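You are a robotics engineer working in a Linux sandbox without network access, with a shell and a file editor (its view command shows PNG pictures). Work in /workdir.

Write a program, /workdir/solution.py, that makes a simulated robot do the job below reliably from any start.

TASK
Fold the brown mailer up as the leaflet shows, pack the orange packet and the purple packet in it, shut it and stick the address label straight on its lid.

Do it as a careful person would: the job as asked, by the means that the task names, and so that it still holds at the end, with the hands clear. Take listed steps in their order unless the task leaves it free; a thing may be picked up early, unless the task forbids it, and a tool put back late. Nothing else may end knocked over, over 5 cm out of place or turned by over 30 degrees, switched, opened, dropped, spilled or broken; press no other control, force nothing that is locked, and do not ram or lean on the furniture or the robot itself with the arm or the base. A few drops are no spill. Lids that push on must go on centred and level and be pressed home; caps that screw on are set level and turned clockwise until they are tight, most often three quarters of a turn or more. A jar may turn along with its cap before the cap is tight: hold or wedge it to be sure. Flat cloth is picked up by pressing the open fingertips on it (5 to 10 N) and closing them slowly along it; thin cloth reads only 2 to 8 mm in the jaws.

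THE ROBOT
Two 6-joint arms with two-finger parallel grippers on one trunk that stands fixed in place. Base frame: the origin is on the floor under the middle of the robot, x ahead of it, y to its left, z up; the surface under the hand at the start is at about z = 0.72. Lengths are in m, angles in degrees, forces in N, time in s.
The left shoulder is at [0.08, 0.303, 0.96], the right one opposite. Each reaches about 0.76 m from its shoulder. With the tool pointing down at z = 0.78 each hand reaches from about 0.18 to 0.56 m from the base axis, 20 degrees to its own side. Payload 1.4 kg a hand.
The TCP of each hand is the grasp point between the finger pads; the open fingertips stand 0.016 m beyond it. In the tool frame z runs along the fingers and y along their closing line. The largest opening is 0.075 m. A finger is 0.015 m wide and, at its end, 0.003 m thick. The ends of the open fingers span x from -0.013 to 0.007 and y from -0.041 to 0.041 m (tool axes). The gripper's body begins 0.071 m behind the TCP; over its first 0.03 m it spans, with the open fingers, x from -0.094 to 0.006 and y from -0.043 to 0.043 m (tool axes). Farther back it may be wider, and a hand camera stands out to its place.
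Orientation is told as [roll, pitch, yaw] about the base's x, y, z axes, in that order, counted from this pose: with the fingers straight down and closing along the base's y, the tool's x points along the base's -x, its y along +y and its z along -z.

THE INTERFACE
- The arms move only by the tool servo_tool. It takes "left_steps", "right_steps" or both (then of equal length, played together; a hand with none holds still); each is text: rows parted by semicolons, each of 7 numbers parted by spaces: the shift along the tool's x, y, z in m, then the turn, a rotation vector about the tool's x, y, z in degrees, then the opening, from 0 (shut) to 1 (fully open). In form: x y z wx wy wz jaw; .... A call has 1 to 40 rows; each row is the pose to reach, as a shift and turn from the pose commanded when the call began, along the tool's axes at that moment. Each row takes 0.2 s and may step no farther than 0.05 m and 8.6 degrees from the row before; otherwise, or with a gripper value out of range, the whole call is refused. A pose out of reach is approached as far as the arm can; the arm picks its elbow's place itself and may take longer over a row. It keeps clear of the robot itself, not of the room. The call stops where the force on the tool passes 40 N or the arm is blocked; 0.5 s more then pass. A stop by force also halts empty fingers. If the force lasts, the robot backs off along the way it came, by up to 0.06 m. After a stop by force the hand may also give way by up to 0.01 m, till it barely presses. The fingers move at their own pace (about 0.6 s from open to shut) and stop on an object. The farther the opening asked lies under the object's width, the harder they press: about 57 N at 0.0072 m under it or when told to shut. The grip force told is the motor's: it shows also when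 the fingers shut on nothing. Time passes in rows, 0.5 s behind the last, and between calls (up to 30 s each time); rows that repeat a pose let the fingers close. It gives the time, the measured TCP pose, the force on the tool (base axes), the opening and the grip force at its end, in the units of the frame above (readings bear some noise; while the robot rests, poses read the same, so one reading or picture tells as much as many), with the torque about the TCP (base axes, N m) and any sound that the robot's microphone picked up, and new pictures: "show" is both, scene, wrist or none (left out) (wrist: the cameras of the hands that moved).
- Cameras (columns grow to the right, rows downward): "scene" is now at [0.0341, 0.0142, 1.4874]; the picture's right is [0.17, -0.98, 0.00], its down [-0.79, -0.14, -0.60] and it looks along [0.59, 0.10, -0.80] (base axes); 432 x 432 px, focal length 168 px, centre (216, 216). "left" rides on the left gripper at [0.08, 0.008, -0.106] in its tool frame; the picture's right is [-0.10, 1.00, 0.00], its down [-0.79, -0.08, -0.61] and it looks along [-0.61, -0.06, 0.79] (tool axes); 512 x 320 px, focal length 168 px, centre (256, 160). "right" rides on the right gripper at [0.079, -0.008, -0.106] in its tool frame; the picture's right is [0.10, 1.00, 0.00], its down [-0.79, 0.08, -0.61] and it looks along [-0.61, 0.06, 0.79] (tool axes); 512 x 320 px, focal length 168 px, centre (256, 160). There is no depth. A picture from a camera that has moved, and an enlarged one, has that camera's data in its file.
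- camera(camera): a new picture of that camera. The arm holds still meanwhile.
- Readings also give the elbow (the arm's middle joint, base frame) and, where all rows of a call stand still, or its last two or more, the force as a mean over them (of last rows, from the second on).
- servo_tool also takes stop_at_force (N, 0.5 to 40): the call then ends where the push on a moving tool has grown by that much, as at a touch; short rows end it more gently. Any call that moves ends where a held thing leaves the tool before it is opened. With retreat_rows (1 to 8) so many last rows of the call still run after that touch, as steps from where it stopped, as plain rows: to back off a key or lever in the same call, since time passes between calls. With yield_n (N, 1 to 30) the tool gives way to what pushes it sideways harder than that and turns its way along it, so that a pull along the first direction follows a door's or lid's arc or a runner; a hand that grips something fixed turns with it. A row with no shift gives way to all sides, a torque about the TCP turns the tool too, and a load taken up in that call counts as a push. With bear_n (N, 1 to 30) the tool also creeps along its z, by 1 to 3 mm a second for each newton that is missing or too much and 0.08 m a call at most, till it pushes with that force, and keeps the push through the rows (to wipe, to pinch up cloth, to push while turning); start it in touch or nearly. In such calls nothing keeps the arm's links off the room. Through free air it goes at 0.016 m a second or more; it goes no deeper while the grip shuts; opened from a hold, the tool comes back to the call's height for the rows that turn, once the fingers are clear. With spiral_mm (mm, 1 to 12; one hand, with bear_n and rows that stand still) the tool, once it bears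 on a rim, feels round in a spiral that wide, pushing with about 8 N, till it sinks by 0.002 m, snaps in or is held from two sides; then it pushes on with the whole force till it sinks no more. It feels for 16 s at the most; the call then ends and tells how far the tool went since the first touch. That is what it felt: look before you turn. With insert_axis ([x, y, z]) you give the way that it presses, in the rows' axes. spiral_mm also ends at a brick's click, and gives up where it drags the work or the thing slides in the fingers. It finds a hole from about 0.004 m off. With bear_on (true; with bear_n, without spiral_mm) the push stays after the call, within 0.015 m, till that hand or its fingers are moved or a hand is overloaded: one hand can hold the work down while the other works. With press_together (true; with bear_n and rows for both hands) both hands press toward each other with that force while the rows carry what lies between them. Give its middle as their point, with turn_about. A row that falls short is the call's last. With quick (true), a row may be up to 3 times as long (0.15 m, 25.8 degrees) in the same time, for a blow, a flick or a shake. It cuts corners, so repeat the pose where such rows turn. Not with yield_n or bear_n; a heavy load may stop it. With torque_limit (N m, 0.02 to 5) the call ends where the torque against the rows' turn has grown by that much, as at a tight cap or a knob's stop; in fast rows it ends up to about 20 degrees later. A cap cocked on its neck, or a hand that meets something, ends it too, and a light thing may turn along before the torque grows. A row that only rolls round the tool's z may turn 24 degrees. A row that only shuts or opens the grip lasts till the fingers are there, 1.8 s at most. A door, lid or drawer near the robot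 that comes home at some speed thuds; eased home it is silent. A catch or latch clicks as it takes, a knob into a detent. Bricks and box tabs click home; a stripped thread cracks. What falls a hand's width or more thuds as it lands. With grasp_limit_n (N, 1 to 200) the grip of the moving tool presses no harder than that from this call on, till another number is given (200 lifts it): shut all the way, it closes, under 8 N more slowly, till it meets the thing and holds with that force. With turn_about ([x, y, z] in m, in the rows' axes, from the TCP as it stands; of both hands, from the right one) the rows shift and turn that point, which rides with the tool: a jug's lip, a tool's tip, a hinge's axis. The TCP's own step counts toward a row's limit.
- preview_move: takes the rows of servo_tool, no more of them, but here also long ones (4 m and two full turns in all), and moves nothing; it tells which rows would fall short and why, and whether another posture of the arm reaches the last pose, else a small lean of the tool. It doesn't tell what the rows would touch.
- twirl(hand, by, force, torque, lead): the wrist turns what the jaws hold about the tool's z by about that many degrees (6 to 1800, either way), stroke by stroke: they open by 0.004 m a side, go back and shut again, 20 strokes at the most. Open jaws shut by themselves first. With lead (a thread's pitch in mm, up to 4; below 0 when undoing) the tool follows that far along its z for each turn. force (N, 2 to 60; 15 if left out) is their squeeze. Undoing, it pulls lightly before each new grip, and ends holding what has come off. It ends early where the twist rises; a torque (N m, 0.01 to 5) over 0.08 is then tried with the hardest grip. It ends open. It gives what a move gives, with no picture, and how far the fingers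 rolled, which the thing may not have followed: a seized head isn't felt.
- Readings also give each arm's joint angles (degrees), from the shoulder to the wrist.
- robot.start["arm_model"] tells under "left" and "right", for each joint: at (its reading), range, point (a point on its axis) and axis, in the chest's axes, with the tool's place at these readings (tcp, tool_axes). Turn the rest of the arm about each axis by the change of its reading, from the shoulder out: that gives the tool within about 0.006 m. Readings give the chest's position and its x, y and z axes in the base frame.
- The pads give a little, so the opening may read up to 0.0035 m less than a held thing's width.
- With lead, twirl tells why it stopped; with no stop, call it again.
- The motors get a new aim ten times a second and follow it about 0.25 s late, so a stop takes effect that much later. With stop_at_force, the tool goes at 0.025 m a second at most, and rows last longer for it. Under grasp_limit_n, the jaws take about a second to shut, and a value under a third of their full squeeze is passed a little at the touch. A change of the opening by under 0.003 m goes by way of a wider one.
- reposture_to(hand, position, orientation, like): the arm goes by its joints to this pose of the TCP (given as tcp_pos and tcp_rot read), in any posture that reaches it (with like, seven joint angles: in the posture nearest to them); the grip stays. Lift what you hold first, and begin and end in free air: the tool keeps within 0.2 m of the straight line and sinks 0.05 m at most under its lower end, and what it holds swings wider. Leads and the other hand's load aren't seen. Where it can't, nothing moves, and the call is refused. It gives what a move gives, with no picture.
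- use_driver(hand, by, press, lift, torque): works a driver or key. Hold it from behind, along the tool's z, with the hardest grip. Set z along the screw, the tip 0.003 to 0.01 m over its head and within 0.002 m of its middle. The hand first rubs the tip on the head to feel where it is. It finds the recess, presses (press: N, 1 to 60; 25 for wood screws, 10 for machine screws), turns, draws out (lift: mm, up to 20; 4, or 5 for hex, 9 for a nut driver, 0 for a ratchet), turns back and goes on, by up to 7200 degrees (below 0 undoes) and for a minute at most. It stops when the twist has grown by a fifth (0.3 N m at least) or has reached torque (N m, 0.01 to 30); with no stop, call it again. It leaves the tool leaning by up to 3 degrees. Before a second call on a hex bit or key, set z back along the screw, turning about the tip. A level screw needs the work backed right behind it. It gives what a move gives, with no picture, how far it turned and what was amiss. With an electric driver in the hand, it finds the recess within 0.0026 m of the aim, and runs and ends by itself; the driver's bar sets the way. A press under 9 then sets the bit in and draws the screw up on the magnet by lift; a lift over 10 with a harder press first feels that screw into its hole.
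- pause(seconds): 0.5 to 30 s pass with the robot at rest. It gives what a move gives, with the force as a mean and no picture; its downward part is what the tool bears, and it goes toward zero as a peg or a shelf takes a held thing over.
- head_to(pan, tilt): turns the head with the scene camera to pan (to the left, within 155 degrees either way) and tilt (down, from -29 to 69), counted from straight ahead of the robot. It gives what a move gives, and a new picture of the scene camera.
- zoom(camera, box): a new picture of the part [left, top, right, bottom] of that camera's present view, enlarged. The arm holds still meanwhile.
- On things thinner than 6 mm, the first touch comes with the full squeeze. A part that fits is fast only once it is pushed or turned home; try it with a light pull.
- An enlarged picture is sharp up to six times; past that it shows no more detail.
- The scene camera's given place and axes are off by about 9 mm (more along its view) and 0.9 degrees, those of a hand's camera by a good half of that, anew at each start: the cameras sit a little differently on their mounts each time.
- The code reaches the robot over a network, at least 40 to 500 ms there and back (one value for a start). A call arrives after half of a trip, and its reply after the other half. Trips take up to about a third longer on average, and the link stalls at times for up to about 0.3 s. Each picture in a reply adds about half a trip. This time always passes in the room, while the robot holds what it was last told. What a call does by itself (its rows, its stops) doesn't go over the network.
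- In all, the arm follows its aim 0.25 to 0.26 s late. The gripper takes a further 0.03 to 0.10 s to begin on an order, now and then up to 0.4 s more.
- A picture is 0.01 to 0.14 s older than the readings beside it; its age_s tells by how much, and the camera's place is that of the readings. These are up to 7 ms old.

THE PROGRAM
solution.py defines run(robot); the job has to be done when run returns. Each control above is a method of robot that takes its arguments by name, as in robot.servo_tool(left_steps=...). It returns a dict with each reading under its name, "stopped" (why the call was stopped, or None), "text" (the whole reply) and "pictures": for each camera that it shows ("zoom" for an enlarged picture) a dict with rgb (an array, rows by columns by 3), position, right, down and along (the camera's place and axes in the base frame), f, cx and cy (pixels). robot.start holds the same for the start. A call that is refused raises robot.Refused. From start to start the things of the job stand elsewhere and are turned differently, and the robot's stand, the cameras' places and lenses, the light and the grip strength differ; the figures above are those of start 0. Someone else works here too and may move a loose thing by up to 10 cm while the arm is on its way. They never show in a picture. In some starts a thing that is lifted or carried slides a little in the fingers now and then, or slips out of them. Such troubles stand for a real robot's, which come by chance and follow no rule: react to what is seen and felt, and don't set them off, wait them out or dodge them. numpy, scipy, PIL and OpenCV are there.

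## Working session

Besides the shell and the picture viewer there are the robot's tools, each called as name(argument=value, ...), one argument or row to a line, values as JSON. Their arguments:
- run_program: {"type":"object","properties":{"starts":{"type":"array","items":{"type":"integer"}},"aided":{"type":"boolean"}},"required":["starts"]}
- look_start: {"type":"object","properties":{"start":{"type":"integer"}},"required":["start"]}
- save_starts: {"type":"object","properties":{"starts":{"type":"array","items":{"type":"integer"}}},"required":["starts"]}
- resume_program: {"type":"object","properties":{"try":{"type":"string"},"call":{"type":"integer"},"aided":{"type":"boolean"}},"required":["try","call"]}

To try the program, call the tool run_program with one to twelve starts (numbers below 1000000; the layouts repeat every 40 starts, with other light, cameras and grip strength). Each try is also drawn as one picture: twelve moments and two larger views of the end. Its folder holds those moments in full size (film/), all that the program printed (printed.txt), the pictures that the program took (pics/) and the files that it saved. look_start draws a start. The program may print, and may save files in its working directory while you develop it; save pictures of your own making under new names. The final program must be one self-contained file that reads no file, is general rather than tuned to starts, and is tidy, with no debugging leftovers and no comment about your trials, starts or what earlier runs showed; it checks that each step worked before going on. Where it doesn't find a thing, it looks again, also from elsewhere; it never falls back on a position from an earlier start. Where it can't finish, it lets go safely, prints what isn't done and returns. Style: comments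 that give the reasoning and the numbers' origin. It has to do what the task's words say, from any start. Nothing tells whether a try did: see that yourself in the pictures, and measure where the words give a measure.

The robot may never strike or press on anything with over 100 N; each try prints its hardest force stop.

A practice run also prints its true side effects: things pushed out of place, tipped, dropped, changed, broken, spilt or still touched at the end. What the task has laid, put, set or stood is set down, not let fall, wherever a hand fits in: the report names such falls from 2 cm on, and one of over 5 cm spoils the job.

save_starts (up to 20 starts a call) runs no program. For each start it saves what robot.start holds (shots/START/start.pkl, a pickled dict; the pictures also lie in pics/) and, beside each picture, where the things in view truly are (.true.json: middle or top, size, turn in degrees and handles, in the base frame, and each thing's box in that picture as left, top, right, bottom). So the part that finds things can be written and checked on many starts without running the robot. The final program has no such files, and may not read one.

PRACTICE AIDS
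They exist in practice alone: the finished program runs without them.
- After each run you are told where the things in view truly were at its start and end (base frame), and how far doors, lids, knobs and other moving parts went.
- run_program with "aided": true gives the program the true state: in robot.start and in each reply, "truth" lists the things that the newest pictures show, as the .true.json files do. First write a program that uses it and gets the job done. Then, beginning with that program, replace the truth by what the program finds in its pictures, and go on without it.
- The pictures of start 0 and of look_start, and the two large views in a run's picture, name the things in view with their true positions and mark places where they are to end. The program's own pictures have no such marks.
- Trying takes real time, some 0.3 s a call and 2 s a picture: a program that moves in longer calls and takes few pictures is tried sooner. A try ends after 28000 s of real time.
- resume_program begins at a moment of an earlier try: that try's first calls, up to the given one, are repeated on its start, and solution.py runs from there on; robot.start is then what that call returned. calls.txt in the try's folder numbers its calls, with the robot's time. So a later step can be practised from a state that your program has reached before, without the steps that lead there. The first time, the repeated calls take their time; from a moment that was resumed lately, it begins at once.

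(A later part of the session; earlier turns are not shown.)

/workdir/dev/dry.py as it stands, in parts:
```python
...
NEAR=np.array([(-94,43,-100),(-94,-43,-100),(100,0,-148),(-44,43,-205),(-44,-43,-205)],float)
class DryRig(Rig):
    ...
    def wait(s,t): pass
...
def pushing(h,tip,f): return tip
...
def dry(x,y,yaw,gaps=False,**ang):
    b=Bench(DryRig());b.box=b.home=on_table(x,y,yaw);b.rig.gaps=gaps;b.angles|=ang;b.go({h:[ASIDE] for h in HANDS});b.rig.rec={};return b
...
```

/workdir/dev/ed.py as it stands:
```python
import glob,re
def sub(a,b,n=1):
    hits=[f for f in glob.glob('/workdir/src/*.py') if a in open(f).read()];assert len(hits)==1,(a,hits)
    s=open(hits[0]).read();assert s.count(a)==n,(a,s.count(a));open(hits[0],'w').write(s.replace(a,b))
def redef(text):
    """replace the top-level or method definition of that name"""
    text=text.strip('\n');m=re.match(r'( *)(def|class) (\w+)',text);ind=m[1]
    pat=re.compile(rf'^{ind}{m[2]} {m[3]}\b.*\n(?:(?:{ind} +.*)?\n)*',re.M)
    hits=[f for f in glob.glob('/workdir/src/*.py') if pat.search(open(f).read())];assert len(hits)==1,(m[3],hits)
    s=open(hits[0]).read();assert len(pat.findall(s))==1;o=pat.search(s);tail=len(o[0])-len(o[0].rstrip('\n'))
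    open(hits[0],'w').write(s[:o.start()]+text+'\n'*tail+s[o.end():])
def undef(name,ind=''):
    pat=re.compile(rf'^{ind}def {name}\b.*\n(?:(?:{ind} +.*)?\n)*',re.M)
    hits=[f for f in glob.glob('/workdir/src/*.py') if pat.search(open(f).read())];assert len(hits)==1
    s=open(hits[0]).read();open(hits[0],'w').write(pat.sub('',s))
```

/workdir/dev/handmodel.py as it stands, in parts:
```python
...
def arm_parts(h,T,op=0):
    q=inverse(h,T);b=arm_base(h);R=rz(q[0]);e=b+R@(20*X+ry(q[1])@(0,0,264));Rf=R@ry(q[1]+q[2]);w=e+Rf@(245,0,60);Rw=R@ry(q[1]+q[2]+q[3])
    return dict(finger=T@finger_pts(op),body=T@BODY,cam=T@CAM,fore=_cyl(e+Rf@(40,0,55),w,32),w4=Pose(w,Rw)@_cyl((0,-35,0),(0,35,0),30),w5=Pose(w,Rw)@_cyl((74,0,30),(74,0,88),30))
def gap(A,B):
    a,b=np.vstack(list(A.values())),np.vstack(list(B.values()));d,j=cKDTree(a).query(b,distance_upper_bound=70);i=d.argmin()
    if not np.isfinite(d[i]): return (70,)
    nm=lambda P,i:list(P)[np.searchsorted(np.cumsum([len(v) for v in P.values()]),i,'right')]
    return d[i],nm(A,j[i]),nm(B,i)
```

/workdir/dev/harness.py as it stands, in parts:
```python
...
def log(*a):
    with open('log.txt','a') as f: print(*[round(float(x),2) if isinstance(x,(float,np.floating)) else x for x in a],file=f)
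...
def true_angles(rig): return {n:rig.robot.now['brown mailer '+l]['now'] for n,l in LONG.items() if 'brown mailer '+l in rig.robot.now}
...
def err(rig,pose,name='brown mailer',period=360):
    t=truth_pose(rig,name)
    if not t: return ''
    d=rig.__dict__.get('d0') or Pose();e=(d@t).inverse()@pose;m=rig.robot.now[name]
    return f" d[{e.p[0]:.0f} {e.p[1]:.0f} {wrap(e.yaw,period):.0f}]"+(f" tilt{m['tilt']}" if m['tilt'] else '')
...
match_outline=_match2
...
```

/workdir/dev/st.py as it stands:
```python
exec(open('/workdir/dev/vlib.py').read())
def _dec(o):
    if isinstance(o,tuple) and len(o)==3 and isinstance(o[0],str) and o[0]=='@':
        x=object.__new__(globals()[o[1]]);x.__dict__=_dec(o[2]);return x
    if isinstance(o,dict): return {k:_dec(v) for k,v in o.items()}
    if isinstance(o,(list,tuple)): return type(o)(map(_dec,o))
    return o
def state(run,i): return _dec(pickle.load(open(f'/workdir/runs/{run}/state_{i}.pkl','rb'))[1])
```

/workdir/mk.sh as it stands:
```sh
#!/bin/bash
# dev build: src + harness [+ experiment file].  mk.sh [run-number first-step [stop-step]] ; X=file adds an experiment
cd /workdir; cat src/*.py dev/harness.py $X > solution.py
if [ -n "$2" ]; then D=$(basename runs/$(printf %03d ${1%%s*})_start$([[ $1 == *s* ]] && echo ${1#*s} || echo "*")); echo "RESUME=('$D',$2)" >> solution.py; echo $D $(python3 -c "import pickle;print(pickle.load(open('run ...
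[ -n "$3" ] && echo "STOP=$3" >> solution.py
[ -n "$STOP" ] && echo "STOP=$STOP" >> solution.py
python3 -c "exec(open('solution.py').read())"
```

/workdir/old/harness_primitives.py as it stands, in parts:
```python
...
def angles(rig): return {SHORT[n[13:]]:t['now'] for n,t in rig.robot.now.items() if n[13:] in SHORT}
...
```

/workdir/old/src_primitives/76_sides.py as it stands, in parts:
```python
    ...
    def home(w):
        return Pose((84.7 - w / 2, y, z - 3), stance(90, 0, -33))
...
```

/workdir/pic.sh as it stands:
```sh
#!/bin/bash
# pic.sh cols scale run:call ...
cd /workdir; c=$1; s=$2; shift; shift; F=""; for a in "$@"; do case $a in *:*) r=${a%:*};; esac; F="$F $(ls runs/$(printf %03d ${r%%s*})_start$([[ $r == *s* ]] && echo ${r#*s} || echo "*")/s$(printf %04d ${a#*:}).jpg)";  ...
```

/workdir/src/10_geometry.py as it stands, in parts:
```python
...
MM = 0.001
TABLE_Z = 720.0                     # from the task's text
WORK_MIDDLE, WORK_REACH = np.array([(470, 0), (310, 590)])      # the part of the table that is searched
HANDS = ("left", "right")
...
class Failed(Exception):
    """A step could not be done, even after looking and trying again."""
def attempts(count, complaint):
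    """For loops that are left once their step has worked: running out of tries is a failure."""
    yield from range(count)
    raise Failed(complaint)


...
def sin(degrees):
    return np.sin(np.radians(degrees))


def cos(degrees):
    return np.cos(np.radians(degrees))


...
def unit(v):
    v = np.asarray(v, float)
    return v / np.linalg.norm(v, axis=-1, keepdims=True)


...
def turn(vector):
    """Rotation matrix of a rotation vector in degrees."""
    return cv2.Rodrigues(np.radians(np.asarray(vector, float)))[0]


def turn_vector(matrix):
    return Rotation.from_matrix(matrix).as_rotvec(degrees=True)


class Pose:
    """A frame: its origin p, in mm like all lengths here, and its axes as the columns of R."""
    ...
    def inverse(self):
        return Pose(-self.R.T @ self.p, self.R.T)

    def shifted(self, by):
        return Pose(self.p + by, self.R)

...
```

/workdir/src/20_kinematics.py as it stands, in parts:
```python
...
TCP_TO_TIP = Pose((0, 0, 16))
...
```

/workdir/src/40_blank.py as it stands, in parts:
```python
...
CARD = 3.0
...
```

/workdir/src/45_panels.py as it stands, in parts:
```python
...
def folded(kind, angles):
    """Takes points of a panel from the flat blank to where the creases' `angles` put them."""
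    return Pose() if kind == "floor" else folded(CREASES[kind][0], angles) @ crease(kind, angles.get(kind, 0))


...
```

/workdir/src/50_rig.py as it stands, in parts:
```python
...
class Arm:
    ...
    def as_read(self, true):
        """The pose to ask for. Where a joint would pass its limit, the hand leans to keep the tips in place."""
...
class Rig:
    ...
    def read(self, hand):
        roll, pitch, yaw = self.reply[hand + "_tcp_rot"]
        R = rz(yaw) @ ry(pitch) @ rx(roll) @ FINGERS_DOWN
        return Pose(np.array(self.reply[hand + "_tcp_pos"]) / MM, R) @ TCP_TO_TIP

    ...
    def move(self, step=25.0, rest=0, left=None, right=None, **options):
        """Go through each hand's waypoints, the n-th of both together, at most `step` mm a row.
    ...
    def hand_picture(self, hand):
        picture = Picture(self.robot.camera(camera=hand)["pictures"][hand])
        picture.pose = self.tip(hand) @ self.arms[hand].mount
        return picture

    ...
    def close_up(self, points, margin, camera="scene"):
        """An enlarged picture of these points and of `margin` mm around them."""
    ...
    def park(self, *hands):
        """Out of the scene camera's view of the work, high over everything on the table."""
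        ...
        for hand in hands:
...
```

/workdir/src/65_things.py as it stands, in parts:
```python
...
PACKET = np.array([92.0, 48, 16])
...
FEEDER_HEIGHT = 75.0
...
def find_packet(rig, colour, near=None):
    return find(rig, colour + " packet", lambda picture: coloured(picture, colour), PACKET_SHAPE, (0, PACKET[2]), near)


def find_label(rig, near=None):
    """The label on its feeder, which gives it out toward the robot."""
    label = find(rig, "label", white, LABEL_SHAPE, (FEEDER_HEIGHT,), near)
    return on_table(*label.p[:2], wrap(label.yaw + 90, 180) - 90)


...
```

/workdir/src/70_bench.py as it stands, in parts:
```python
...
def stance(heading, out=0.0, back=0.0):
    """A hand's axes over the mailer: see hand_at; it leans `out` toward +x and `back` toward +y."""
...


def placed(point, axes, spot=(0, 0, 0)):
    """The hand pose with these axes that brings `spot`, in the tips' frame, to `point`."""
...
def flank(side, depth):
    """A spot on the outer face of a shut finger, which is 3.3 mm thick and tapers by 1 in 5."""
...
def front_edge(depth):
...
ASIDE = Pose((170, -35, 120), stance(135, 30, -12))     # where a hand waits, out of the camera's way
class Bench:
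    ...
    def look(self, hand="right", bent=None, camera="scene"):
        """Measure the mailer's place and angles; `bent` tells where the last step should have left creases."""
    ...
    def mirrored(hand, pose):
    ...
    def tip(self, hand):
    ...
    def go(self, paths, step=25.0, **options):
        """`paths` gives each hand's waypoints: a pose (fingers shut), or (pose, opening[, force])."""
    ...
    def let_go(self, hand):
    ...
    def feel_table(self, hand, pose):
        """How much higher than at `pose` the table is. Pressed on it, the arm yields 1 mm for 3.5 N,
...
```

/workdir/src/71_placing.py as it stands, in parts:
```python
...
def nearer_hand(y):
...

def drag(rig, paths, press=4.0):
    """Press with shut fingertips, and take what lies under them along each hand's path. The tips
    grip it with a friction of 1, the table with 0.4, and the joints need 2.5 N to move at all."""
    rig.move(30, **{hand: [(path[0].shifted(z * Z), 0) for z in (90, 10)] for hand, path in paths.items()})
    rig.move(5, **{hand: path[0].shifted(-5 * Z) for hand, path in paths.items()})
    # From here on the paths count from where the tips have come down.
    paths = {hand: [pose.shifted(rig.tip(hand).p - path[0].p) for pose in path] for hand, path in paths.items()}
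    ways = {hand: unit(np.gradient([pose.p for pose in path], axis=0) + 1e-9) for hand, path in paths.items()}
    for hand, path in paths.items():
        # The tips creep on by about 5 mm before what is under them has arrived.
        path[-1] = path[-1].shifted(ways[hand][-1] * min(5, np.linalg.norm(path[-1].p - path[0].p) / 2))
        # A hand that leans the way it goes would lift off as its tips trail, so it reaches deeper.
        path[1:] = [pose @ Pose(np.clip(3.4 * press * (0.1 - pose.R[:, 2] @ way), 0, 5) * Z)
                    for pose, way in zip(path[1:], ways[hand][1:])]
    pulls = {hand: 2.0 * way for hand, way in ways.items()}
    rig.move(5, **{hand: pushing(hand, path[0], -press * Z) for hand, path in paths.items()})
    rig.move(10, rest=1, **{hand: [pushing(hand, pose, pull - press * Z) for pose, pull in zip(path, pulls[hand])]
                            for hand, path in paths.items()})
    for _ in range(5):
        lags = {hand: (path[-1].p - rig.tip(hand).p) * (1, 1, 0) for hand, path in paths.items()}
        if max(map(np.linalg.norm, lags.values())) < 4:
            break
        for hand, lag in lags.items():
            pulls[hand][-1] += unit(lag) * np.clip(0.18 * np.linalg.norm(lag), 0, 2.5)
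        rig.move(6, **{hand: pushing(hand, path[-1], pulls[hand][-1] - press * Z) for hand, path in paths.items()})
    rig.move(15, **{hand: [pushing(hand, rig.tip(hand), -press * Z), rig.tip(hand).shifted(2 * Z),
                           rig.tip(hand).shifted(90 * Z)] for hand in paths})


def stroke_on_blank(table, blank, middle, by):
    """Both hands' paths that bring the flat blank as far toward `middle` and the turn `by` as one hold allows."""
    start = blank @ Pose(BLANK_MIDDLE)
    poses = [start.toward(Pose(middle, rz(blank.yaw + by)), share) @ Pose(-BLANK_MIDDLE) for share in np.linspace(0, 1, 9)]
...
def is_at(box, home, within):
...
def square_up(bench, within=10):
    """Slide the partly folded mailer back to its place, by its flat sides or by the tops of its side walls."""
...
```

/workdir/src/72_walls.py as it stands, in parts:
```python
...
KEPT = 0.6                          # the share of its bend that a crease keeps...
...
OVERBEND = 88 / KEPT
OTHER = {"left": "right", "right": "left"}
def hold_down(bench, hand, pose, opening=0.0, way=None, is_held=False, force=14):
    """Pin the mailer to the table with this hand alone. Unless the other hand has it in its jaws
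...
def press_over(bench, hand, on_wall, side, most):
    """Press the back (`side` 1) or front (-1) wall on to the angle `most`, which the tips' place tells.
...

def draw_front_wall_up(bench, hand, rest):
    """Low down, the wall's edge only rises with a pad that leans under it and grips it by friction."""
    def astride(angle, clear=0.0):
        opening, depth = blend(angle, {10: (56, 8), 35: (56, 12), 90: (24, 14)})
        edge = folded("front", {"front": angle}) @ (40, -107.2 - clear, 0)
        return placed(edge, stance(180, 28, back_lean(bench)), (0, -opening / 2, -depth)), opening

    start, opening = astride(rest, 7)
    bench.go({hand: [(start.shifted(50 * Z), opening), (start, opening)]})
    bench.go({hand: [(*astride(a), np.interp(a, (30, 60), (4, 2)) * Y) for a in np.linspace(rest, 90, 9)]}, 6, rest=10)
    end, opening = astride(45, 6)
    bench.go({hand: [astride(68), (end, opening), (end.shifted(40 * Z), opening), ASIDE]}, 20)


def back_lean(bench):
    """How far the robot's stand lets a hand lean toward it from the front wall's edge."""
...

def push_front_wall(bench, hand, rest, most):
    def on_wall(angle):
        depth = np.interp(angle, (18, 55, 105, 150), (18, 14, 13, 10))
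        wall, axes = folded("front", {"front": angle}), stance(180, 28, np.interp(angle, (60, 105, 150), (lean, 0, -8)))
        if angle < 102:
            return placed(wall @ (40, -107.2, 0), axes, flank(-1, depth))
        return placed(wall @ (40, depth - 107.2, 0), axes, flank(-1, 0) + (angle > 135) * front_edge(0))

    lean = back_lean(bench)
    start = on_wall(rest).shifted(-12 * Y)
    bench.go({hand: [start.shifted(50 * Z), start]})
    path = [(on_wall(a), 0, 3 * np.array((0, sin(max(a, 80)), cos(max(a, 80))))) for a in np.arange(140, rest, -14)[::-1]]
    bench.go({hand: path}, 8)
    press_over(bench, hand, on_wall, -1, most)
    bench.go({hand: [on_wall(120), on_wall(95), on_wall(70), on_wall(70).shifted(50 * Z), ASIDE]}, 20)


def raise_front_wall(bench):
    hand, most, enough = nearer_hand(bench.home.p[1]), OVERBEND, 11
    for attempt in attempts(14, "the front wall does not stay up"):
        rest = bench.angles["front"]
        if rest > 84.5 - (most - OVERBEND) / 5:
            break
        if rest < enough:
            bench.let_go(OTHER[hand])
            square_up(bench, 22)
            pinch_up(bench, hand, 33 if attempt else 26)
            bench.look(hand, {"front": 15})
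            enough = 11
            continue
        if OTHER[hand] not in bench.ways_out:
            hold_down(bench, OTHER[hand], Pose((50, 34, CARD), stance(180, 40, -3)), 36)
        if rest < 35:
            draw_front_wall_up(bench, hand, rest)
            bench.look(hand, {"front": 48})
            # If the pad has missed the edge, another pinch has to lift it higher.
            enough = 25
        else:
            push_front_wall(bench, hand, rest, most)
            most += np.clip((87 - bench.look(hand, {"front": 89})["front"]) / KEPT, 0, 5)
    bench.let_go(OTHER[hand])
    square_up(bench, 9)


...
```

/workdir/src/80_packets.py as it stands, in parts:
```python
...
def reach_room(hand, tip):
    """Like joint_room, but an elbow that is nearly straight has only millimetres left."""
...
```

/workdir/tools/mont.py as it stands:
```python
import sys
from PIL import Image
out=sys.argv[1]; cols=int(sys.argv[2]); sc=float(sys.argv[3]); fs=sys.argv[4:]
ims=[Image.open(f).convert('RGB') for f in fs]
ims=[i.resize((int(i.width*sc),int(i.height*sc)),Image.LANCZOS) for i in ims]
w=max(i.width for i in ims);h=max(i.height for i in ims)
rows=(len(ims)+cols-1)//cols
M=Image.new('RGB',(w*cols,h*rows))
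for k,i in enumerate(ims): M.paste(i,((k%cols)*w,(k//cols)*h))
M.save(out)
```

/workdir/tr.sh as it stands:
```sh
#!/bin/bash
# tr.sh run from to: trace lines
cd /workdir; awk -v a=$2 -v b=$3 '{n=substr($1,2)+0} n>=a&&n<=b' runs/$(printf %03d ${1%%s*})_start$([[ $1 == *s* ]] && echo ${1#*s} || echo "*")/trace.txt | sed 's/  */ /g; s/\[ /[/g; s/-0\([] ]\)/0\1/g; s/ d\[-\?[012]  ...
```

```bash
cd /workdir && cat dev/dry.py; grep -h "stopped in" runs/107_start73/stops.txt | cut -c1-260 | head -4; grep -h "stopped in" runs/107_start44/stops.txt | cut -c1-260; ./pic.sh 2 0.8 107s57:98 107s59:658
```

```text
exec(open('/workdir/dev/st.py').read());exec(open('/workdir/dev/handmodel.py').read())
def caller():
    f=sys._getframe(2)
    while f.f_code.co_name in ('go','move','play','send','follow','settle','<listcomp>','<dictcomp>','let_go','hold_down','press_over','drag','feel_edge'): f=f.f_back
    return f.f_code.co_name
NEAR=np.array([(-94,43,-100),(-94,-43,-100),(100,0,-148),(-44,43,-205),(-44,-43,-205)],float)
class DryRig(Rig):
    def __init__(s):
        s.arms={h:Arm(h) for h in HANDS};s.clicks=0;s.rec={};s.gaps=False
        for h,a in s.arms.items(): a.command=hand_at((240,455*SIDE[h],950),10*SIDE[h]);a.as_read=a.true=lambda p:p
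        s.at={h:a.command for h,a in s.arms.items()}
    def tip(s,h): return s.arms[h].command
    def width(s,h): return 3
    def wait(s,t): pass
    def get_in_step(s,h): pass
    def play(s,rows,o):
        c=caller()
        if c=='roll_over': s.clicks+=1
        for row in rows:
            for h,(p,w) in row.items(): s.arms[h].command,s.arms[h].opening=p,w
            for h,(p,w) in row.items():
                q=inverse(h,p);r=np.minimum(q-JOINT_LOW,JOINT_HIGH-q);r[2]=min(r[2],q[2]-JOINT_LOW[2]-10)
                e=s.rec.setdefault(c,[(99,),999,999]);e[0]=min(e[0],(r.min(),h[0]+str(r.argmin())));e[1]=min(e[1],(p@NEAR)[:,0].min())
            if s.gaps: e[2]=min(e[2],gap(*[arm_parts(h,s.arms[h].command,s.arms[h].opening) for h in HANDS])[0])
def pushing(h,tip,f): return tip
def press_over(bench,hand,on_wall,side,most): bench.go({hand:[on_wall(most)]})
def _look(b,hand='right',bent=None,camera=None):
    b.angles|={panel_name(k,hand):a for k,a in (bent or {}).items()};return b.side(hand)
Bench.look=_look
def dry(x,y,yaw,gaps=False,**ang):
    b=Bench(DryRig());b.box=b.home=on_table(x,y,yaw);b.rig.gaps=gaps;b.angles|=ang;b.go({h:[ASIDE] for h in HANDS});b.rig.rec={};return b
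def report(b,room=6,body=135,g=15):
    return ' '.join(f'{c}:'+(f'{e[0][1]}={e[0][0]:.0f}' if e[0][0]<room else '')+(f' B{e[1]:.0f}' if e[1]<body else '')+(f' G{e[2]:.0f}' if e[2]<g else '') for c,e in b.rig.rec.items() if e[0][0]<room or e[1]<body or e[2]<g)
stopped in row 10 (left hand): the force on the tool passed its limit at 64 N (the readings are from after the stop); the commanded pose is now the measured one
stopped in row 2 (left hand): the force on the tool passed its limit at 45 N (the readings are from after the stop); the commanded pose is now the measured one
stopped in row 3 (left hand): the force on the tool passed its limit at 47 N (the readings are from after the stop); the commanded pose is now the measured one
stopped in row 2 (left hand): the force on the tool passed its limit at 40 N (the readings are from after the stop); the commanded pose is now the measured one
stopped in row 7 (right hand): the force on the tool passed its limit at 40 N (the readings are from after the stop); the commanded pose is now the measured one
stopped in row 2 (right hand): the force on the tool passed its limit at 40 N (the readings are from after the stop); the commanded pose is now the measured one
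```

View /tmp/m.png

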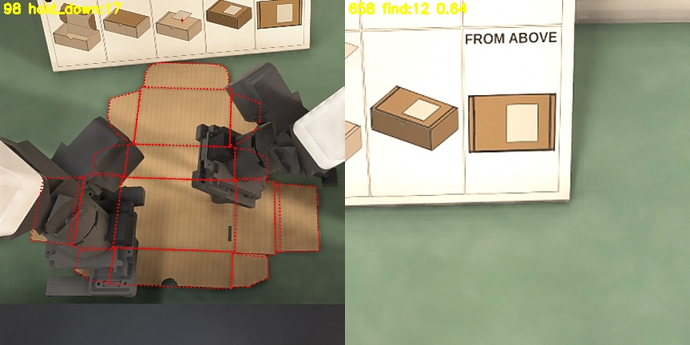

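```bash
cd /workdir && grep -h "find \(label\|orange\|purple\)" runs/1*/log.txt runs/09*/log.txt | grep -o "find [a-z]*\|c0\.[0-9]*" | paste - - | sort -k3 | awk '{print $2,$3}' | uniq -c | head -14 | tr '\n' ';'; cat > /tmp/d.py <<'E'
exec(open('/workdir/dev/dry.py').read())
def on_wall(angle,x,lean,out):
    depth = np.interp(angle, (0,18, 55, 105, 150), (0,14, 22, 15, 10))
    wall, axes = folded("front", {"front": angle}), stance(180, out, np.interp(angle, (60, 105, 150), (lean, 0, -8)))
    if angle < 102: return placed(wall @ (x, -107.2, 0), axes, flank(-1, depth))
    return placed(wall @ (x, depth - 107.2, 0), axes, flank(-1, 0) + (angle > 135) * front_edge(0))
for x0,y0,yaw in((316,72,-90),(383,60,-85),(405,115,-85),(385,-5,-95)):
  b=dry(x0,y0,yaw);h=nearer_hand(y0);o=OTHER[h]
  for px,hx,hy,w,out,hb in((40,50,34,36,40,-3),(24,30,50,68,40,-1),(24,20,50,68,40,-1),(24,30,50,68,46,-1),(24,40,50,68,40,-1)):
    H=b.box@b.mirrored(o,Pose((hx,hy,CARD),stance(180,out,hb)));s=''
    for a in(0,60,105,150):
        P=b.box@b.mirrored(h,on_wall(a,px,back_lean(b),28))
        s+=f' [{gap(arm_parts(h,P,0),arm_parts(o,H,w))[0]:.0f} r{reach_room(h,P):.0f} B{(P@NEAR)[:,0].min():.0f}]'
    print(x0,px,hx,out,f'hold {reach_room(o,H):.0f}',s)
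E
python3 /tmp/d.py
```

```text
      1 label c0.63;      1 label c0.64;      1 orange c0.77;      1 orange c0.88;      1 orange c0.89;      1 orange c0.90;      2 orange c0.91;      6 purple c0.91;      7 orange c0.92;      5 orange c0.93;      1 purple c0.93;      2 label c0.94;      6 orange c0.94;      3 purple c0.94;316 40 50 40 hold 55  [64 r13 B144] [47 r19 B167] [27 r31 B226] [18 r30 B227]
316 24 30 40 hold 59  [61 r15 B144] [40 r22 B167] [7 r33 B226] [1 r32 B227]
316 24 20 40 hold 60  [61 r15 B144] [39 r22 B167] [6 r33 B226] [4 r32 B227]
316 24 30 46 hold 54  [61 r15 B144] [42 r22 B167] [10 r33 B226] [6 r32 B227]
316 24 40 40 hold 59  [61 r15 B144] [42 r22 B167] [10 r33 B226] [5 r32 B227]
383 40 50 40 hold 55  [70 r21 B173] [60 r27 B201] [27 r46 B285] [18 r44 B286]
383 24 30 40 hold 50  [70 r24 B175] [52 r30 B202] [7 r48 B286] [1 r47 B287]
383 24 20 40 hold 48  [70 r24 B175] [50 r30 B202] [6 r48 B286] [4 r47 B287]
383 24 30 46 hold 48  [70 r24 B175] [55 r30 B202] [10 r48 B286] [6 r47 B287]
383 24 40 40 hold 51  [70 r24 B175] [55 r30 B202] [10 r48 B286] [5 r47 B287]
405 40 50 40 hold 44  [70 r17 B195] [60 r24 B223] [27 r46 B307] [18 r44 B308]
405 24 30 40 hold 31  [70 r19 B197] [52 r26 B224] [7 r48 B308] [1 r46 B309]
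405 24 20 40 hold 29  [70 r19 B197] [50 r26 B224] [6 r48 B308] [4 r46 B309]
405 24 30 46 hold 37  [70 r19 B197] [55 r26 B224] [10 r48 B308] [6 r46 B309]
405 24 40 40 hold 33  [70 r19 B197] [55 r26 B224] [10 r48 B308] [5 r46 B309]
385 40 50 40 hold 52  [70 r31 B175] [60 r37 B203] [27 r53 B287] [18 r52 B288]
385 24 30 40 hold 52  [70 r35 B177] [52 r41 B204] [7 r56 B288] [1 r55 B289]
385 24 20 40 hold 52  [70 r35 B177] [50 r41 B204] [6 r56 B288] [4 r55 B289]
385 24 30 46 hold 46  [70 r35 B177] [55 r41 B204] [10 r56 B288] [6 r55 B289]
385 24 40 40 hold 52  [70 r35 B177] [55 r41 B204] [10 r56 B288] [5 r55 B289]
```

```bash
cd /workdir && cat > /tmp/x.py <<'E'
def prev(rig,hand,pose):
    arm=rig.arms[hand];shift=arm.command.inverse()@arm.as_read(pose)@TCP_TO_TIP.inverse()
    row=[*(shift.p+TCP_TO_TIP.p)*MM,*turn_vector(shift.R),0]
    return rig.robot.preview_move(**{hand+'_steps':' '.join(f'{v:.5f}' for v in row)})['text']
def before_steps(b):
    hand='left';b.go({hand:[Pose((40,-60,60),stance(180,20,0))]});first=True
    for x in(-22,22,60,120):
      for out in(10,28):
        s=''
        for lean in(-11,-3,5):
            t=prev(b.rig,hand,b.box@b.mirrored(hand,placed((x,-113,2),stance(180,out,lean),flank(-1,0))))
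            if first: log(t[:400]);first=False
            m=re.search(r'short by ([\d.]+)',t);s+=' '+(m[1] if m else 'ok')
        log(x,out,s)
    b.go({hand:[ASIDE]})
    hold_down(b,'right',Pose((42,48,CARD),stance(180,40,-1)),64)
    for lean,f in((3,9),(3,12)):
        def E(a,d,clear=0): return placed(folded('front',{'front':a})@(24,-107.2-clear,0),stance(180,15,lean),flank(-1,d))
        b.go({hand:[E(0,0,7).shifted(z*Z) for z in(60,14)]})
        lv=(b.feel_table(hand,E(0,0,7))-.5)*Z
        b.go({hand:[E(0,0,7).shifted(lv)]+[(E(0,0,-2).shifted(lv-d*Z),0,f*Y) for d in(0,0,2)]},6)
        s=f'{lv[2]:.1f} {I_(b.tip(hand).p)}'
        for a,d in((10,0),(25,0),(40,0),(55,3),(70,10),(85,14)):
            b.go({hand:[(E(a,d).shifted(lv),0,np.interp(a,(25,85),(f,5))*Y)]},8);s+=f" | {true_angles(b.rig).get('front')} {I_(b.tip(hand).p)}{err(b.rig,b.box)}"
        b.rig.wait(2);b.go({hand:[E(65,14),E(45,14,8),E(45,0,8).shifted(40*Z),ASIDE]});log(lean,f,s)
        if b.look(hand,{'front':45})['front']>10: break
E
X=/tmp/x.py ./mk.sh 107s57 2 2
```

```text
107_start57 77
```

resume_program(
  try="107_start57",
  call=77,
  aided=true,
)

```text
start 57: the program ran to its end; ended at 179 s after 57 calls; force stops 0; side effects: ord mailer is still touched; ord mailer back is still touched; picture: runs/108_start57/film.png
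truly, at the start (base frame, m): brown mailer middle [0.335, -0.021, 0.721], turned -108.0 degrees; orange packet middle [0.264, 0.206, 0.728], turned 83.0 degrees; brown mailer inside top [0.338, -0.022, 0.723], turned -108.0 degrees; purple packet middle [0.362, 0.287, 0.728], turned -130.0 degrees; address label middle [0.292, -0.333, 0.795], turned -57.0 degrees; brown mailer right outer wall middle [0.301, -0.127, 0.721], turned to -0.0 degrees (shut 90.0, open 0.0); brown mailer right wall top middle [0.291, -0.156, 0.721], turned to 0.0 degrees (shut 90.0, open 0.0); brown mailer right inner wall middle [0.282, -0.185, 0.721], turned to 0.0 degrees (shut 90.0, open 0.0); brown mailer right back ear middle [0.378, -0.143, 0.721], turned to 0.0 degrees (shut 90.0, open 0.0); brown mailer right front ear middle [0.228, -0.095, 0.721], turned to -0.0 degrees (shut 90.0, open 0.0); brown mailer left front ear middle [0.291, 0.101, 0.721], turned to -0.0 degrees (shut 90.0, open 0.0); brown mailer back wall middle [0.411, -0.045, 0.721], turned to -0.0 degrees (shut 90.0, open 0.0); brown mailer front wall middle [0.259, 0.003, 0.721], turned to 0.0 degrees (shut 90.0, open 0.0); label feeder middle [0.332, -0.306, 0.757], turned -57.0 degrees; brown mailer left wall top middle [0.378, 0.114, 0.721], turned to 0.0 degrees (shut 90.0, open 0.0); brown mailer left outer wall middle [0.368, 0.085, 0.721], turned to -0.0 degrees (shut 90.0, open 0.0)
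truly, at the end (base frame, m): brown mailer middle [0.319, 0.065, 0.721], turned -93.0 degrees; orange packet middle [0.301, 0.341, 0.728], turned 99.0 degrees; brown mailer inside top [0.323, 0.065, 0.723], turned -93.0 degrees; purple packet middle [0.376, 0.339, 0.728], turned -125.0 degrees; address label middle [0.292, -0.333, 0.795], turned -57.0 degrees; brown mailer right back ear middle [0.393, -0.041, 0.722], turned to 0.1 degrees (shut 90.0, open 0.0); brown mailer back wall middle [0.399, 0.061, 0.721], turned to 0.0 degrees (shut 90.0, open 0.0); brown mailer right outer wall middle [0.314, -0.046, 0.722], turned to 0.1 degrees (shut 90.0, open 0.0); brown mailer right wall top middle [0.312, -0.077, 0.722], turned to 0.1 degrees (shut 90.0, open 0.0); brown mailer right lid wing middle [0.473, -0.034, 0.722], turned to 0.1 degrees (shut 90.0, open 0.0); brown mailer lid middle [0.477, 0.058, 0.721], turned to 0.0 degrees (shut 90.0, open 0.0); brown mailer right inner wall middle [0.311, -0.107, 0.722], turned to -0.0 degrees (shut 90.0, open 0.0); brown mailer right front ear middle [0.235, -0.034, 0.722], turned to 0.1 degrees (shut 90.0, open 0.0); brown mailer left inner wall middle [0.326, 0.237, 0.722], turned to 0.2 degrees (shut 90.0, open 0.0); brown mailer front wall middle [0.239, 0.069, 0.722], turned to 0.2 degrees (shut 90.0, open 0.0); brown mailer left wall top middle [0.325, 0.207, 0.722], turned to -0.2 degrees (shut 90.0, open 0.0)
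truly, parts that move: brown mailer right outer wall turns from 90 (shut) to 0 (open) degrees: -0 at the start, -0 to 0.1 on the way, 0.1 at the end; brown mailer right wall top turns from 90 (shut) to 0 (open) degrees: 0 at the start, 0 to 0.1 on the way, 0.1 at the end; brown mailer right inner wall turns from 90 (shut) to 0 (open) degrees: 0 at the start, 0 to 0 on the way, -0 at the end; brown mailer right back ear turns from 90 (shut) to 0 (open) degrees: 0 at the start, 0 to 0.1 on the way, 0.1 at the end; brown mailer right front ear turns from 90 (shut) to 0 (open) degrees: -0 at the start, -0 to 0.1 on the way, 0.1 at the end; brown mailer left front ear turns from 90 (shut) to 0 (open) degrees: -0 at the start, -0 to -0 on the way, 0 at the end; brown mailer back wall turns from 90 (shut) to 0 (open) degrees: -0 at the start, -0 to -0 on the way, 0 at the end; brown mailer front wall turns from 90 (shut) to 0 (open) degrees: 0 at the start, 0 to 0.2 on the way, 0.2 at the end
```

```bash
cd /workdir && cat runs/108*/log.txt | sed 's/  */ /g'
```

```text
left hand would fall short: row 1 (row 1: the arm would meet the robot's body; short by 0.048 m and 6.0 degrees; no clear posture reaches the last pose from here; it does with the tool turned by [2.0, 29.0, -6.0] degrees about the base axes)
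-22 10 0.048 0.035 0.014
-22 28 0.042 0.03 0.007
22 10 0.037 0.025 0.005
22 28 0.033 0.021 ok
60 10 0.035 0.022 ok
60 28 0.032 0.019 ok
120 10 0.041 0.022 ok
120 28 0.033 0.018 ok
#105 has_moved:4 d[1 1 -1]
#108 hold_down:17 d[0 1 -1]
 ! 109 before_steps:14 left hand out of reach: row 9 (row 9: the arm would meet the robot's body; short by 0.009 m and 0.0 degrees)
 ! 110 feel_table:3 left hand out of reach: row 5 (row 5: the arm would meet the robot's body; short by 0.007 m and 0.0 degrees)
 ! 111 before_steps:16 left hand out of reach: row 1 (row 1: the arm would meet the robot's body; short by 0.006 m and 0.0 degrees)
3 9 -5.1 [ 25 -118 28] | 0.2 [ 25 -118 28] d[0 1 -1] | 0.2 [ 9 -71 25] d[0 1 -1] | 0.2 [ 11 -64 35] d[0 1 -1] | 0.2 [ 12 -58 41] d[0 1 -1] | 0.2 [ 11 -51 42] d[0 1 -1] | 0.2 [ 12 -42 41] d[0 1 -1]
#121 before_steps:21 d[1 0 -1]
 ! 123 feel_table:3 left hand out of reach: row 1 (row 1: the arm would meet the robot's body; short by 0.005 m and 0.0 degrees)
3 12 -4.1 [ 25 -119 28] | 0.2 [ 25 -119 28] d[1 0 0] | 0.2 [ 7 -58 28] d[1 0 0] | 0.2 [ 9 -55 38] d[1 0 0] | 0.2 [ 11 -52 44] d[1 0 0] | 0.2 [ 11 -47 44] d[1 0 0] | 0.2 [ 13 -42 42] d[1 0 0]
#134 before_steps:21 d[1 0 0]
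== 2 raise the front wall call 134 t179 box [317 74] -91
```

```bash
cd /workdir && python3 - <<'E'
import glob,re
for d in sorted(glob.glob('runs/10[237]_*')):
    L=[re.sub(r' +',' ',l).replace('[ ','[') for l in open(d+'/trace.txt') if 'pinch_up' in l];s='';F='0'
    for i in range(0,len(L)-5,6):
        g=L[i:i+6]
        for l in g:
            if m:=re.search(r' F=(\d+)',l): F=m[1]
        y=lambda l:int(re.search(r'\|. \[-?\d+ (-?\d+)',l)[1]);w=lambda l:float(re.search(r' w([\d.]+)',l)[1])
        s+=f' ({y(g[1])},{y(g[2])} w{w(g[2]):.0f}>{w(g[3]):.0f} F{F})'
    print(d[5:].replace('_start','s'),s)
E
```

```text
102s17  (-78,-80 w64>57 F8) (-78,-81 w56>48 F8) (-82,-80 w64>52 F16)
102s19  (-78,-73 w65>57 F10) (-79,-74 w62>49 F20)
102s2  (-83,-80 w61>45 F7) (-82,-80 w62>47 F14) (-82,-80 w60>50 F21)
102s21  (-79,-75 w66>61 F12) (-79,-74 w64>50 F23)
102s4  (-80,-76 w64>51 F9) (-80,-75 w63>51 F19)
102s9  (-80,-80 w62>55 F8) (-82,-80 w60>51 F18)
103s44  (-79,-76 w66>58 F9) (-82,-77 w61>50 F17)
103s57  (-81,-79 w63>45 F5) (-81,-79 w62>50 F14) (-79,-79 w62>50 F19) (-83,-80 w61>50 F23) (-84,-79 w61>49 F24) (-84,-80 w60>49 F25) (-83,-79 w60>49 F26)
103s59  (-80,-76 w65>51 F6) (-81,-78 w60>47 F14)
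103s61  (-80,-76 w66>58 F10) (-81,-77 w64>54 F21)
103s66  (-80,-77 w65>47 F10) (-80,-76 w65>51 F20)
103s73  (-83,-81 w58>45 F5) (-83,-82 w57>45 F5) (-82,-81 w58>45 F12) (-83,-81 w57>49 F20) (-85,-80 w52>48 F29)
107s44  (-79,-76 w65>51 F11) (-82,-77 w61>50 F20) (-81,-78 w53>46 F27)
107s57  (-80,-81 w63>47 F8) (-79,-81 w64>51 F15) (-81,-79 w61>51 F22) (-83,-79 w59>47 F26)
107s59  (-80,-76 w66>55 F9) (-81,-76 w64>55 F16) (-81,-76 w63>50 F22) (-81,-72 w53>47 F34)
107s61  (-80,-76 w66>52 F12) (-81,-77 w63>52 F22) (-81,-75 w59>48 F28)
107s66  (-81,-77 w64>56 F11) (-80,-77 w64>54 F23) (-81,-76 w58>47 F28)
107s73  (-82,-82 w58>48 F0) (-83,-81 w58>46 F3) (-82,-80 w59>47 F5) (-83,-81 w56>46 F5) (-83,-80 w59>44 F5) (-81,-80 w59>47 F8) (-84,-81 w58>45 F9) (-84,-81 w57>50 F15) (-83,-80 w58>50 F20) (-83,-80 w54>47 F25)
```

```bash
cd /workdir && ./tr.sh 107s59 181 204 | cut -c1-150; ./tr.sh 107s61 34 46 | cut -c1-150; ./pic.sh 2 0.7 107s59:192 107s73:339
```

```text
#181 raise_front_wall:7 |r [170 -35 120] e[0 0 0] F[-4 5 -1] w36.1
#182 drag:3 |l [113 -8 14] e[-1 0 1] F[0 -2 2] |r [114 -7 15] e[0 1 2] F[0 -1 1]
#183 drag:4 |l [113 -9 2] e[-1 -1 4] F[-1 -3 10] |r [114 -9 3] e[0 -1 5] F[4 -4 9]
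#184 drag:15 |l [112 -9 2] e[-2 4 3] F[1 3 8] |r [114 -9 3] e[-5 4 5] F[2 -2 8]
#185 drag:16 d[-1 6 -2] |l [100 -49 2] e[2 34 6] F[2 5 6] |r [117 -14 2] e[-20 20 11] F[-4 3 11]
#186 drag:24 d[-2 7 -2] |l [99 -55 1] e[2 43 6] F[1 5 11] |r [118 -15 2] e[-26 26 12] F[-1 0 13]
#187 drag:24 d[-2 9 -3] |l [97 -61 0] e[1 50 6] F[2 5 11] |r [120 -16 1] e[-31 31 13] F[-4 4 13]
#188 drag:24 d[-2 10 -3] |l [97 -62 0] e[0 55 6] F[2 8 14] |r [120 -18 0] e[-35 34 13] F[-2 1 13]
#189 drag:24 d[-3 11 -3] |l [97 -64 0] e[0 58 6] F[1 9 15] |r [122 -19 0] e[-38 36 13] F[-2 2 13]
#190 drag:25 d[-3 12 -3] |l [96 -65 88] e[0 -1 -2] F[-1 0 -3] |r [122 -18 88] e[0 1 -2] F[-2 2 -4]
#191 square_up:13 d[5 -20 8] |l [171 -35 119] e[1 0 -1] F[0 6 0] |r [171 -35 117] e[1 0 -3] F[-3 6 -1]
#193 drag:3 |l [113 -8 16] e[-1 0 3] F[0 0 4] |r [112 -7 14] e[-2 1 1] F[0 1 3]
#194 drag:4 |l [113 -9 2] e[-1 -1 4] F[1 -6 12] |r [114 -8 3] e[0 0 5] F[2 -3 10]
#195 drag:15 |l [113 -10 2] e[-2 4 3] F[-1 -3 11] |r [113 -9 3] e[-5 4 5] F[-2 2 8]
#196 drag:16 |l [105 -31 2] e[1 34 6] F[1 5 6] |r [116 -11 2] e[-16 15 11] F[-3 2 12]
#197 drag:24 |l [105 -37 1] e[1 43 6] F[1 6 8] |r [117 -12 1] e[-20 18 11] F[1 0 14]
#198 drag:24 |l [104 -42 0] e[0 51 6] F[1 5 14] |r [117 -12 1] e[-22 21 12] F[-4 2 15]
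#199 drag:24 |l [104 -43 0] e[-1 58 6] F[0 9 12] |r [117 -13 1] e[-25 23 13] F[-1 0 15]
#200 drag:24 |l [104 -45 0] e[-1 64 6] F[3 9 16] |r [118 -13 1] e[-27 25 13] F[-3 2 13]
#201 drag:24 |l [104 -45 -1] e[-1 68 5] F[1 6 18] |r [118 -13 1] e[-29 27 14] F[-3 0 14]
#202 drag:25 d[0 3 -2] |l [105 -46 87] e[1 0 -2] F[-1 3 -2] |r [117 -13 89] e[-1 0 -2] F[0 1 -4]
#203 square_up:13 d[4 -17 6] |l [171 -35 119] e[1 0 -1] F[1 3 0] |r [171 -36 119] e[1 -1 -1] F[-1 -1 -1]
#35 drag:3 |l [115 -1 14] e[0 -1 1] F[3 -4 2] |r [165 0 14] e[0 0 1] F[0 -1 3]
#36 drag:4 |l [115 -1 2] e[0 -1 4] F[3 -4 7] |r [164 -1 1] e[-1 -1 3] F[1 -5 5]
#37 drag:15 |l [115 -1 1] e[-3 4 4] F[-1 4 8] |r [164 -1 0] e[-2 5 5] F[-1 -2 7]
#38 drag:16 d[52 87 1] |l [175 -96 0] e[-15 25 2] F[-4 4 12] |r [97 -99 0] e[4 22 4] F[1 7 11]
#39 drag:24 d[59 102 1] |l [182 -110 0] e[-14 23 1] F[-4 6 10] |r [91 -114 0] e[-3 19 4] F[3 0 9]
#40 drag:24 d[60 105 1] |l [183 -113 1] e[-15 22 1] F[-3 5 10] |r [91 -116 0] e[-6 16 4] F[0 2 9]
#41 drag:24 d[60 105 1] |l [183 -113 0] e[-16 21 1] F[-3 3 11] |r [92 -116 0] e[-7 14 4] F[-2 4 9]
#42 drag:24 d[60 105 1] |l [183 -113 0] e[-16 20 1] F[-3 2 11] |r [92 -115 0] e[-8 13 4] F[-2 4 11]
#43 drag:25 d[60 105 1] |l [183 -114 89] e[0 0 -2] F[-1 1 -3] |r [93 -116 88] e[0 -1 -2] F[-3 5 -2]
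#44 park:2 d[60 105 1] |l [468 -211 230] e[0 0 0] F[0 0 0] |r [437 -294 230] e[-2 -1 0] F[-2 -1 -2]
```

View /tmp/m.png

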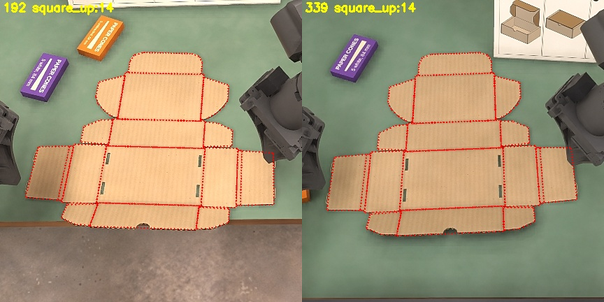

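```bash
cd /workdir && cp -r src /tmp/src_107 && python3 - <<'E'
exec(open('dev/ed.py').read())
redef('''
def drag(rig, paths, press=4.0):
    """Press with shut fingertips, and take what lies under them along each hand's path. The tips
    grip it with a friction of 1, the table with 0.4, and the joints need 2.5 N to move at all."""
    def lean_on(index, pulls):
        rig.move(6, **{hand: pushing(hand, path[index], pulls[hand] - press * Z) for hand, path in paths.items()})

    rig.move(30, **{hand: [(path[0].shifted(z * Z), 0) for z in (90, 10)] for hand, path in paths.items()})
    rig.move(5, **{hand: path[0].shifted(-5 * Z) for hand, path in paths.items()})
    # From here on the paths count from where the tips have come down.
    paths = {hand: [pose.shifted(rig.tip(hand).p - path[0].p) for pose in path] for hand, path in paths.items()}
    ways = {hand: unit(np.gradient([pose.p for pose in path], axis=0) + 1e-9) for hand, path in paths.items()}
    # Tips that trail their aim lift off. So each hand first finds the pull that sets it going.
    forces = dict.fromkeys(paths, 1.0)
    for _ in range(5):
        stuck = [hand for hand, path in paths.items()
                 if (rig.tip(hand).p - path[0].p) @ ways[hand][0] < min(2.5, np.linalg.norm(path[-1].p - path[0].p) - 4)]
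        if stuck:
            forces |= {hand: forces[hand] + 1 for hand in stuck}
            lean_on(0, {hand: forces[hand] * ways[hand][0] for hand in paths})
    rig.move(10, rest=1, **{hand: [pushing(hand, pose, forces[hand] * way - press * Z) for pose, way in zip(path, ways[hand])]
                            for hand, path in paths.items()})
    pulls = {hand: forces[hand] * ways[hand][-1] for hand in paths}
    for _ in range(4):
        lags = {hand: (path[-1].p - rig.tip(hand).p) * (1, 1, 0) for hand, path in paths.items()}
        if max(map(np.linalg.norm, lags.values())) < 4:
            break
        pulls = {hand: pulls[hand] + unit(lag) * min(0.18 * np.linalg.norm(lag), 2.5) for hand, lag in lags.items()}
        lean_on(-1, pulls)
    rig.move(15, **{hand: [pushing(hand, rig.tip(hand), -press * Z), rig.tip(hand).shifted(2 * Z),
                           rig.tip(hand).shifted(90 * Z)] for hand in paths})
''')
redef('''
def pinch_up(bench, hand, tilt, lean):
    """Lift the flat front wall with one hand: one finger pins the floor behind the crease, the
    other closes on the wall's edge 65 mm away, and the hand rocks back on the first finger from
    `tilt` to `lean`. Returns the tilt that suits the next pinch."""
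    def rocked(angle, width):
        return placed((50, -42, CARD), stance(180, 8, angle), (0, -width / 2, 0))

    press, span, wide = (0, 0, -14), 65, 74
    start, end = rocked(tilt, wide), rocked(lean / 2, span)
    bench.go({hand: [(start.shifted(z * Z), wide) for z in (30, 8)]})
    bench.go({hand: [(start.shifted(-2 * Z), wide), (start.shifted(-2 * Z), wide, press)]}, 5)
    bench.go({hand: [(rocked(tilt, span), span - 20, press)]}, rest=3, grasp_limit_n=14)
    width = bench.rig.width(hand)
    # If the jaws shut too far, either the pinning finger bore too lightly or the other passed over the edge.
    amiss = (width < span - 3) * (1 if bench.tip(hand).p[1] - width / 2 < -103 else -1.5)
    bench.go({hand: [(rocked(a, span - a / 10), span - 20, press) for a in np.linspace(tilt, lean, 6)[1:]]})
    bench.go({hand: [(end, span - 20, press), (end, wide), (end, wide), (rocked(lean / 3, wide).shifted(10 * Z), wide)]})
    bench.go({hand: [(start.shifted((60, 0, 60)), wide)]}, grasp_limit_n=200)
    return tilt + amiss
''')
undef('draw_front_wall_up');undef('back_lean')
redef('''
def push_front_wall(bench, hand, rest, most):
    start = on_front_wall(rest).shifted(-12 * Y)
    bench.go({hand: [start.shifted(50 * Z), start]})
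    bench.go({hand: [(on_front_wall(a), 0, 3.5 * np.array((0, sin(max(a, 80)), cos(max(a, 80)))))
                     for a in np.arange(140, rest, -14)[::-1]]}, 8)
    press_over(bench, hand, on_front_wall, -1, most)
    end = on_front_wall(70)
    bench.go({hand: [on_front_wall(120), on_front_wall(95), end, end.shifted(50 * Z), ASIDE]}, 20)
''')
sub('def push_front_wall(','''def on_front_wall(angle):
    """The fingers' side against the wall's edge, or, once it leans in, their tips on its face."""
    depth = np.interp(angle, (35, 60, 105, 150), (18, 20, 13, 10))
    wall, axes = folded("front", {"front": angle}), stance(180, 28, np.interp(angle, (105, 150), (0, -8)))
    if angle < 102:
        return placed(wall @ (40, -107.2, 0), axes, flank(-1, depth))
    return placed(wall @ (40, depth - 107.2, 0), axes, flank(-1, 0) + (angle > 135) * front_edge(0))


def draw_front_wall_up(bench, hand, rest):
    """Low down, the wall's edge only rises by friction, with a finger that pushes hard on it. This
    is done beside the thumb notch, nearly in line with the holding hand, or the mailer would turn."""
    def on_edge(angle, clear=0.0):
        edge = folded("front", {"front": angle}) @ (24, -107.2 - clear, 0)
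        return placed(edge, stance(180, 20, lean), flank(-1, min(depth + max(angle - 45, 0) / 2.5, 20)))

    # The finger leans under the edge as far as the robot's chest lets it.
    lean, depth = np.interp(bench.box.p[0], (312, 370), (6, -11)), min(54.7 * sin(rest) - 4, 16)
    bench.go({hand: [on_edge(rest, 8).shifted(z * Z) for z in (50, 12)]})
    bench.go({hand: [on_edge(rest, 8), on_edge(rest)] + [(on_edge(a), 0, np.interp(a, (30, 88), (9, 5)) * Y)
                                                         for a in (rest, *np.linspace(rest, 88, 8))]}, 7, rest=10)
    bench.go({hand: [on_edge(70), on_edge(45, 8), on_edge(45, 8).shifted(45 * Z), ASIDE]}, 20)


def push_front_wall(''')
redef('''
def raise_front_wall(bench):
    hand, most, tilt, enough = nearer_hand(bench.home.p[1]), OVERBEND, -3, 14
    for attempt in attempts(16, "the front wall does not stay up"):
        rest = bench.angles["front"]
        if rest > 84.5 - (most - OVERBEND) / 5:
            break
        if rest < enough:
            bench.let_go(OTHER[hand])
            square_up(bench, 22)
            tilt, enough = pinch_up(bench, hand, tilt, 33 if attempt else 26), 14
            bench.look(hand, {"front": 15})
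            continue
        if OTHER[hand] not in bench.ways_out or not is_at(bench.box, bench.home, 24):
            hold_down(bench, OTHER[hand], Pose((46, 48, CARD), stance(180, 40, -1)), 64)
        if rest < 36:
            draw_front_wall_up(bench, hand, rest)
            bench.look(hand, {"front": 48})
            # If the finger has missed the edge, another pinch has to lift it higher.
            enough = 23
        else:
            push_front_wall(bench, hand, rest, most)
            most += np.clip((87 - bench.look(hand, {"front": 89})["front"]) / KEPT, 0, 5)
    bench.let_go(OTHER[hand])
    square_up(bench, 9)
''')
redef('''
def find(rig, what, likeness, outline, heights, near, side):
    """The pose of a flat oblong thing: from near where it was last seen, or else from a look over
    each half of the table, then with the hands out of the way, and last through the hands' cameras.
    The thing itself stands out by 0.9 or more; parts of the leaflet do by up to 0.65."""
    for index, view in enumerate(("near", side, -side, "clear", side, -side, *HANDS)):
        if view == "clear":
            rig.park(*HANDS)
        elif view != "near":
            picture = rig.hand_picture(view) if view in HANDS else rig.close_up((WORK_MIDDLE[0], 260 * view, TABLE_Z), 400)
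            near, _ = match_outline(picture, likeness(picture), outline, heights, WORK_MIDDLE, WORK_REACH, 4, range(0, 180, 12))
        if near is not None:
            if view not in HANDS:
                picture = rig.close_up(near @ (0, 0, heights[-1]), 140)
            pose, contrast = match_outline(picture, likeness(picture), outline, heights, near.p, (15, 15), 0.7,
                                           near.yaw + np.arange(-15, 16))
            if contrast > (0.8 if index < 3 else 0.72):
                return pose
    raise Failed(f"the {what} is not to be seen")
''')
sub("(0, PACKET[2]), near)","(0, PACKET[2]), near, 1)");sub("(FEEDER_HEIGHT,), near)","(FEEDER_HEIGHT,), near, -1)")
E
STOP=3 ./mk.sh; ./pic.sh 3 0.6 107s59:725 730 107s59:692
```

```text
(no output)
```

View /tmp/m.png

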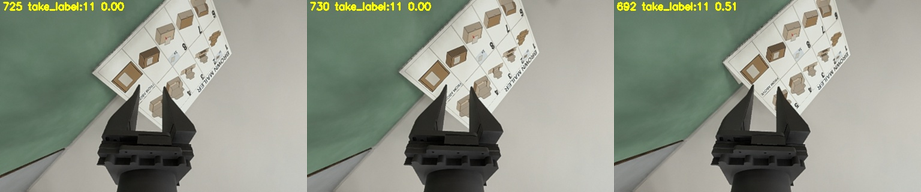

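```bash
cd /workdir && ./tr.sh 107s59 715 730; grep -E "^ *(68[5-8]|70[1-5]|72[4-5])\b" runs/107_start59/calls.txt | cut -c1-200
```

```text
#715 take_label:9 |r [189 279 140] e[0 1 4] F[2 6 2] w35.5
#717 park:2 |r [191 274 135] e[0 0 0] F[0 4 -1] w35.5
#724 take_label:9 |r [192 275 138] e[0 0 0] F[1 8 3] w35.5
#726 park:2 |r [193 273 138] e[0 0 0] F[3 10 3] w35.5
#729 take_label:9 |r [194 274 139] e[0 0 0] F[-2 -4 -1] w35.5
685 1702.0 s servo_tool
686 1703.1 s servo_tool
687 1703.4 s camera
688 1704.8 s servo_tool
701 1739.5 s servo_tool
702 1740.5 s servo_tool
703 1740.8 s zoom
704 1742.5 s servo_tool
705 1743.5 s reposture_to
724 1760.1 s servo_tool
725 1760.5 s camera
```

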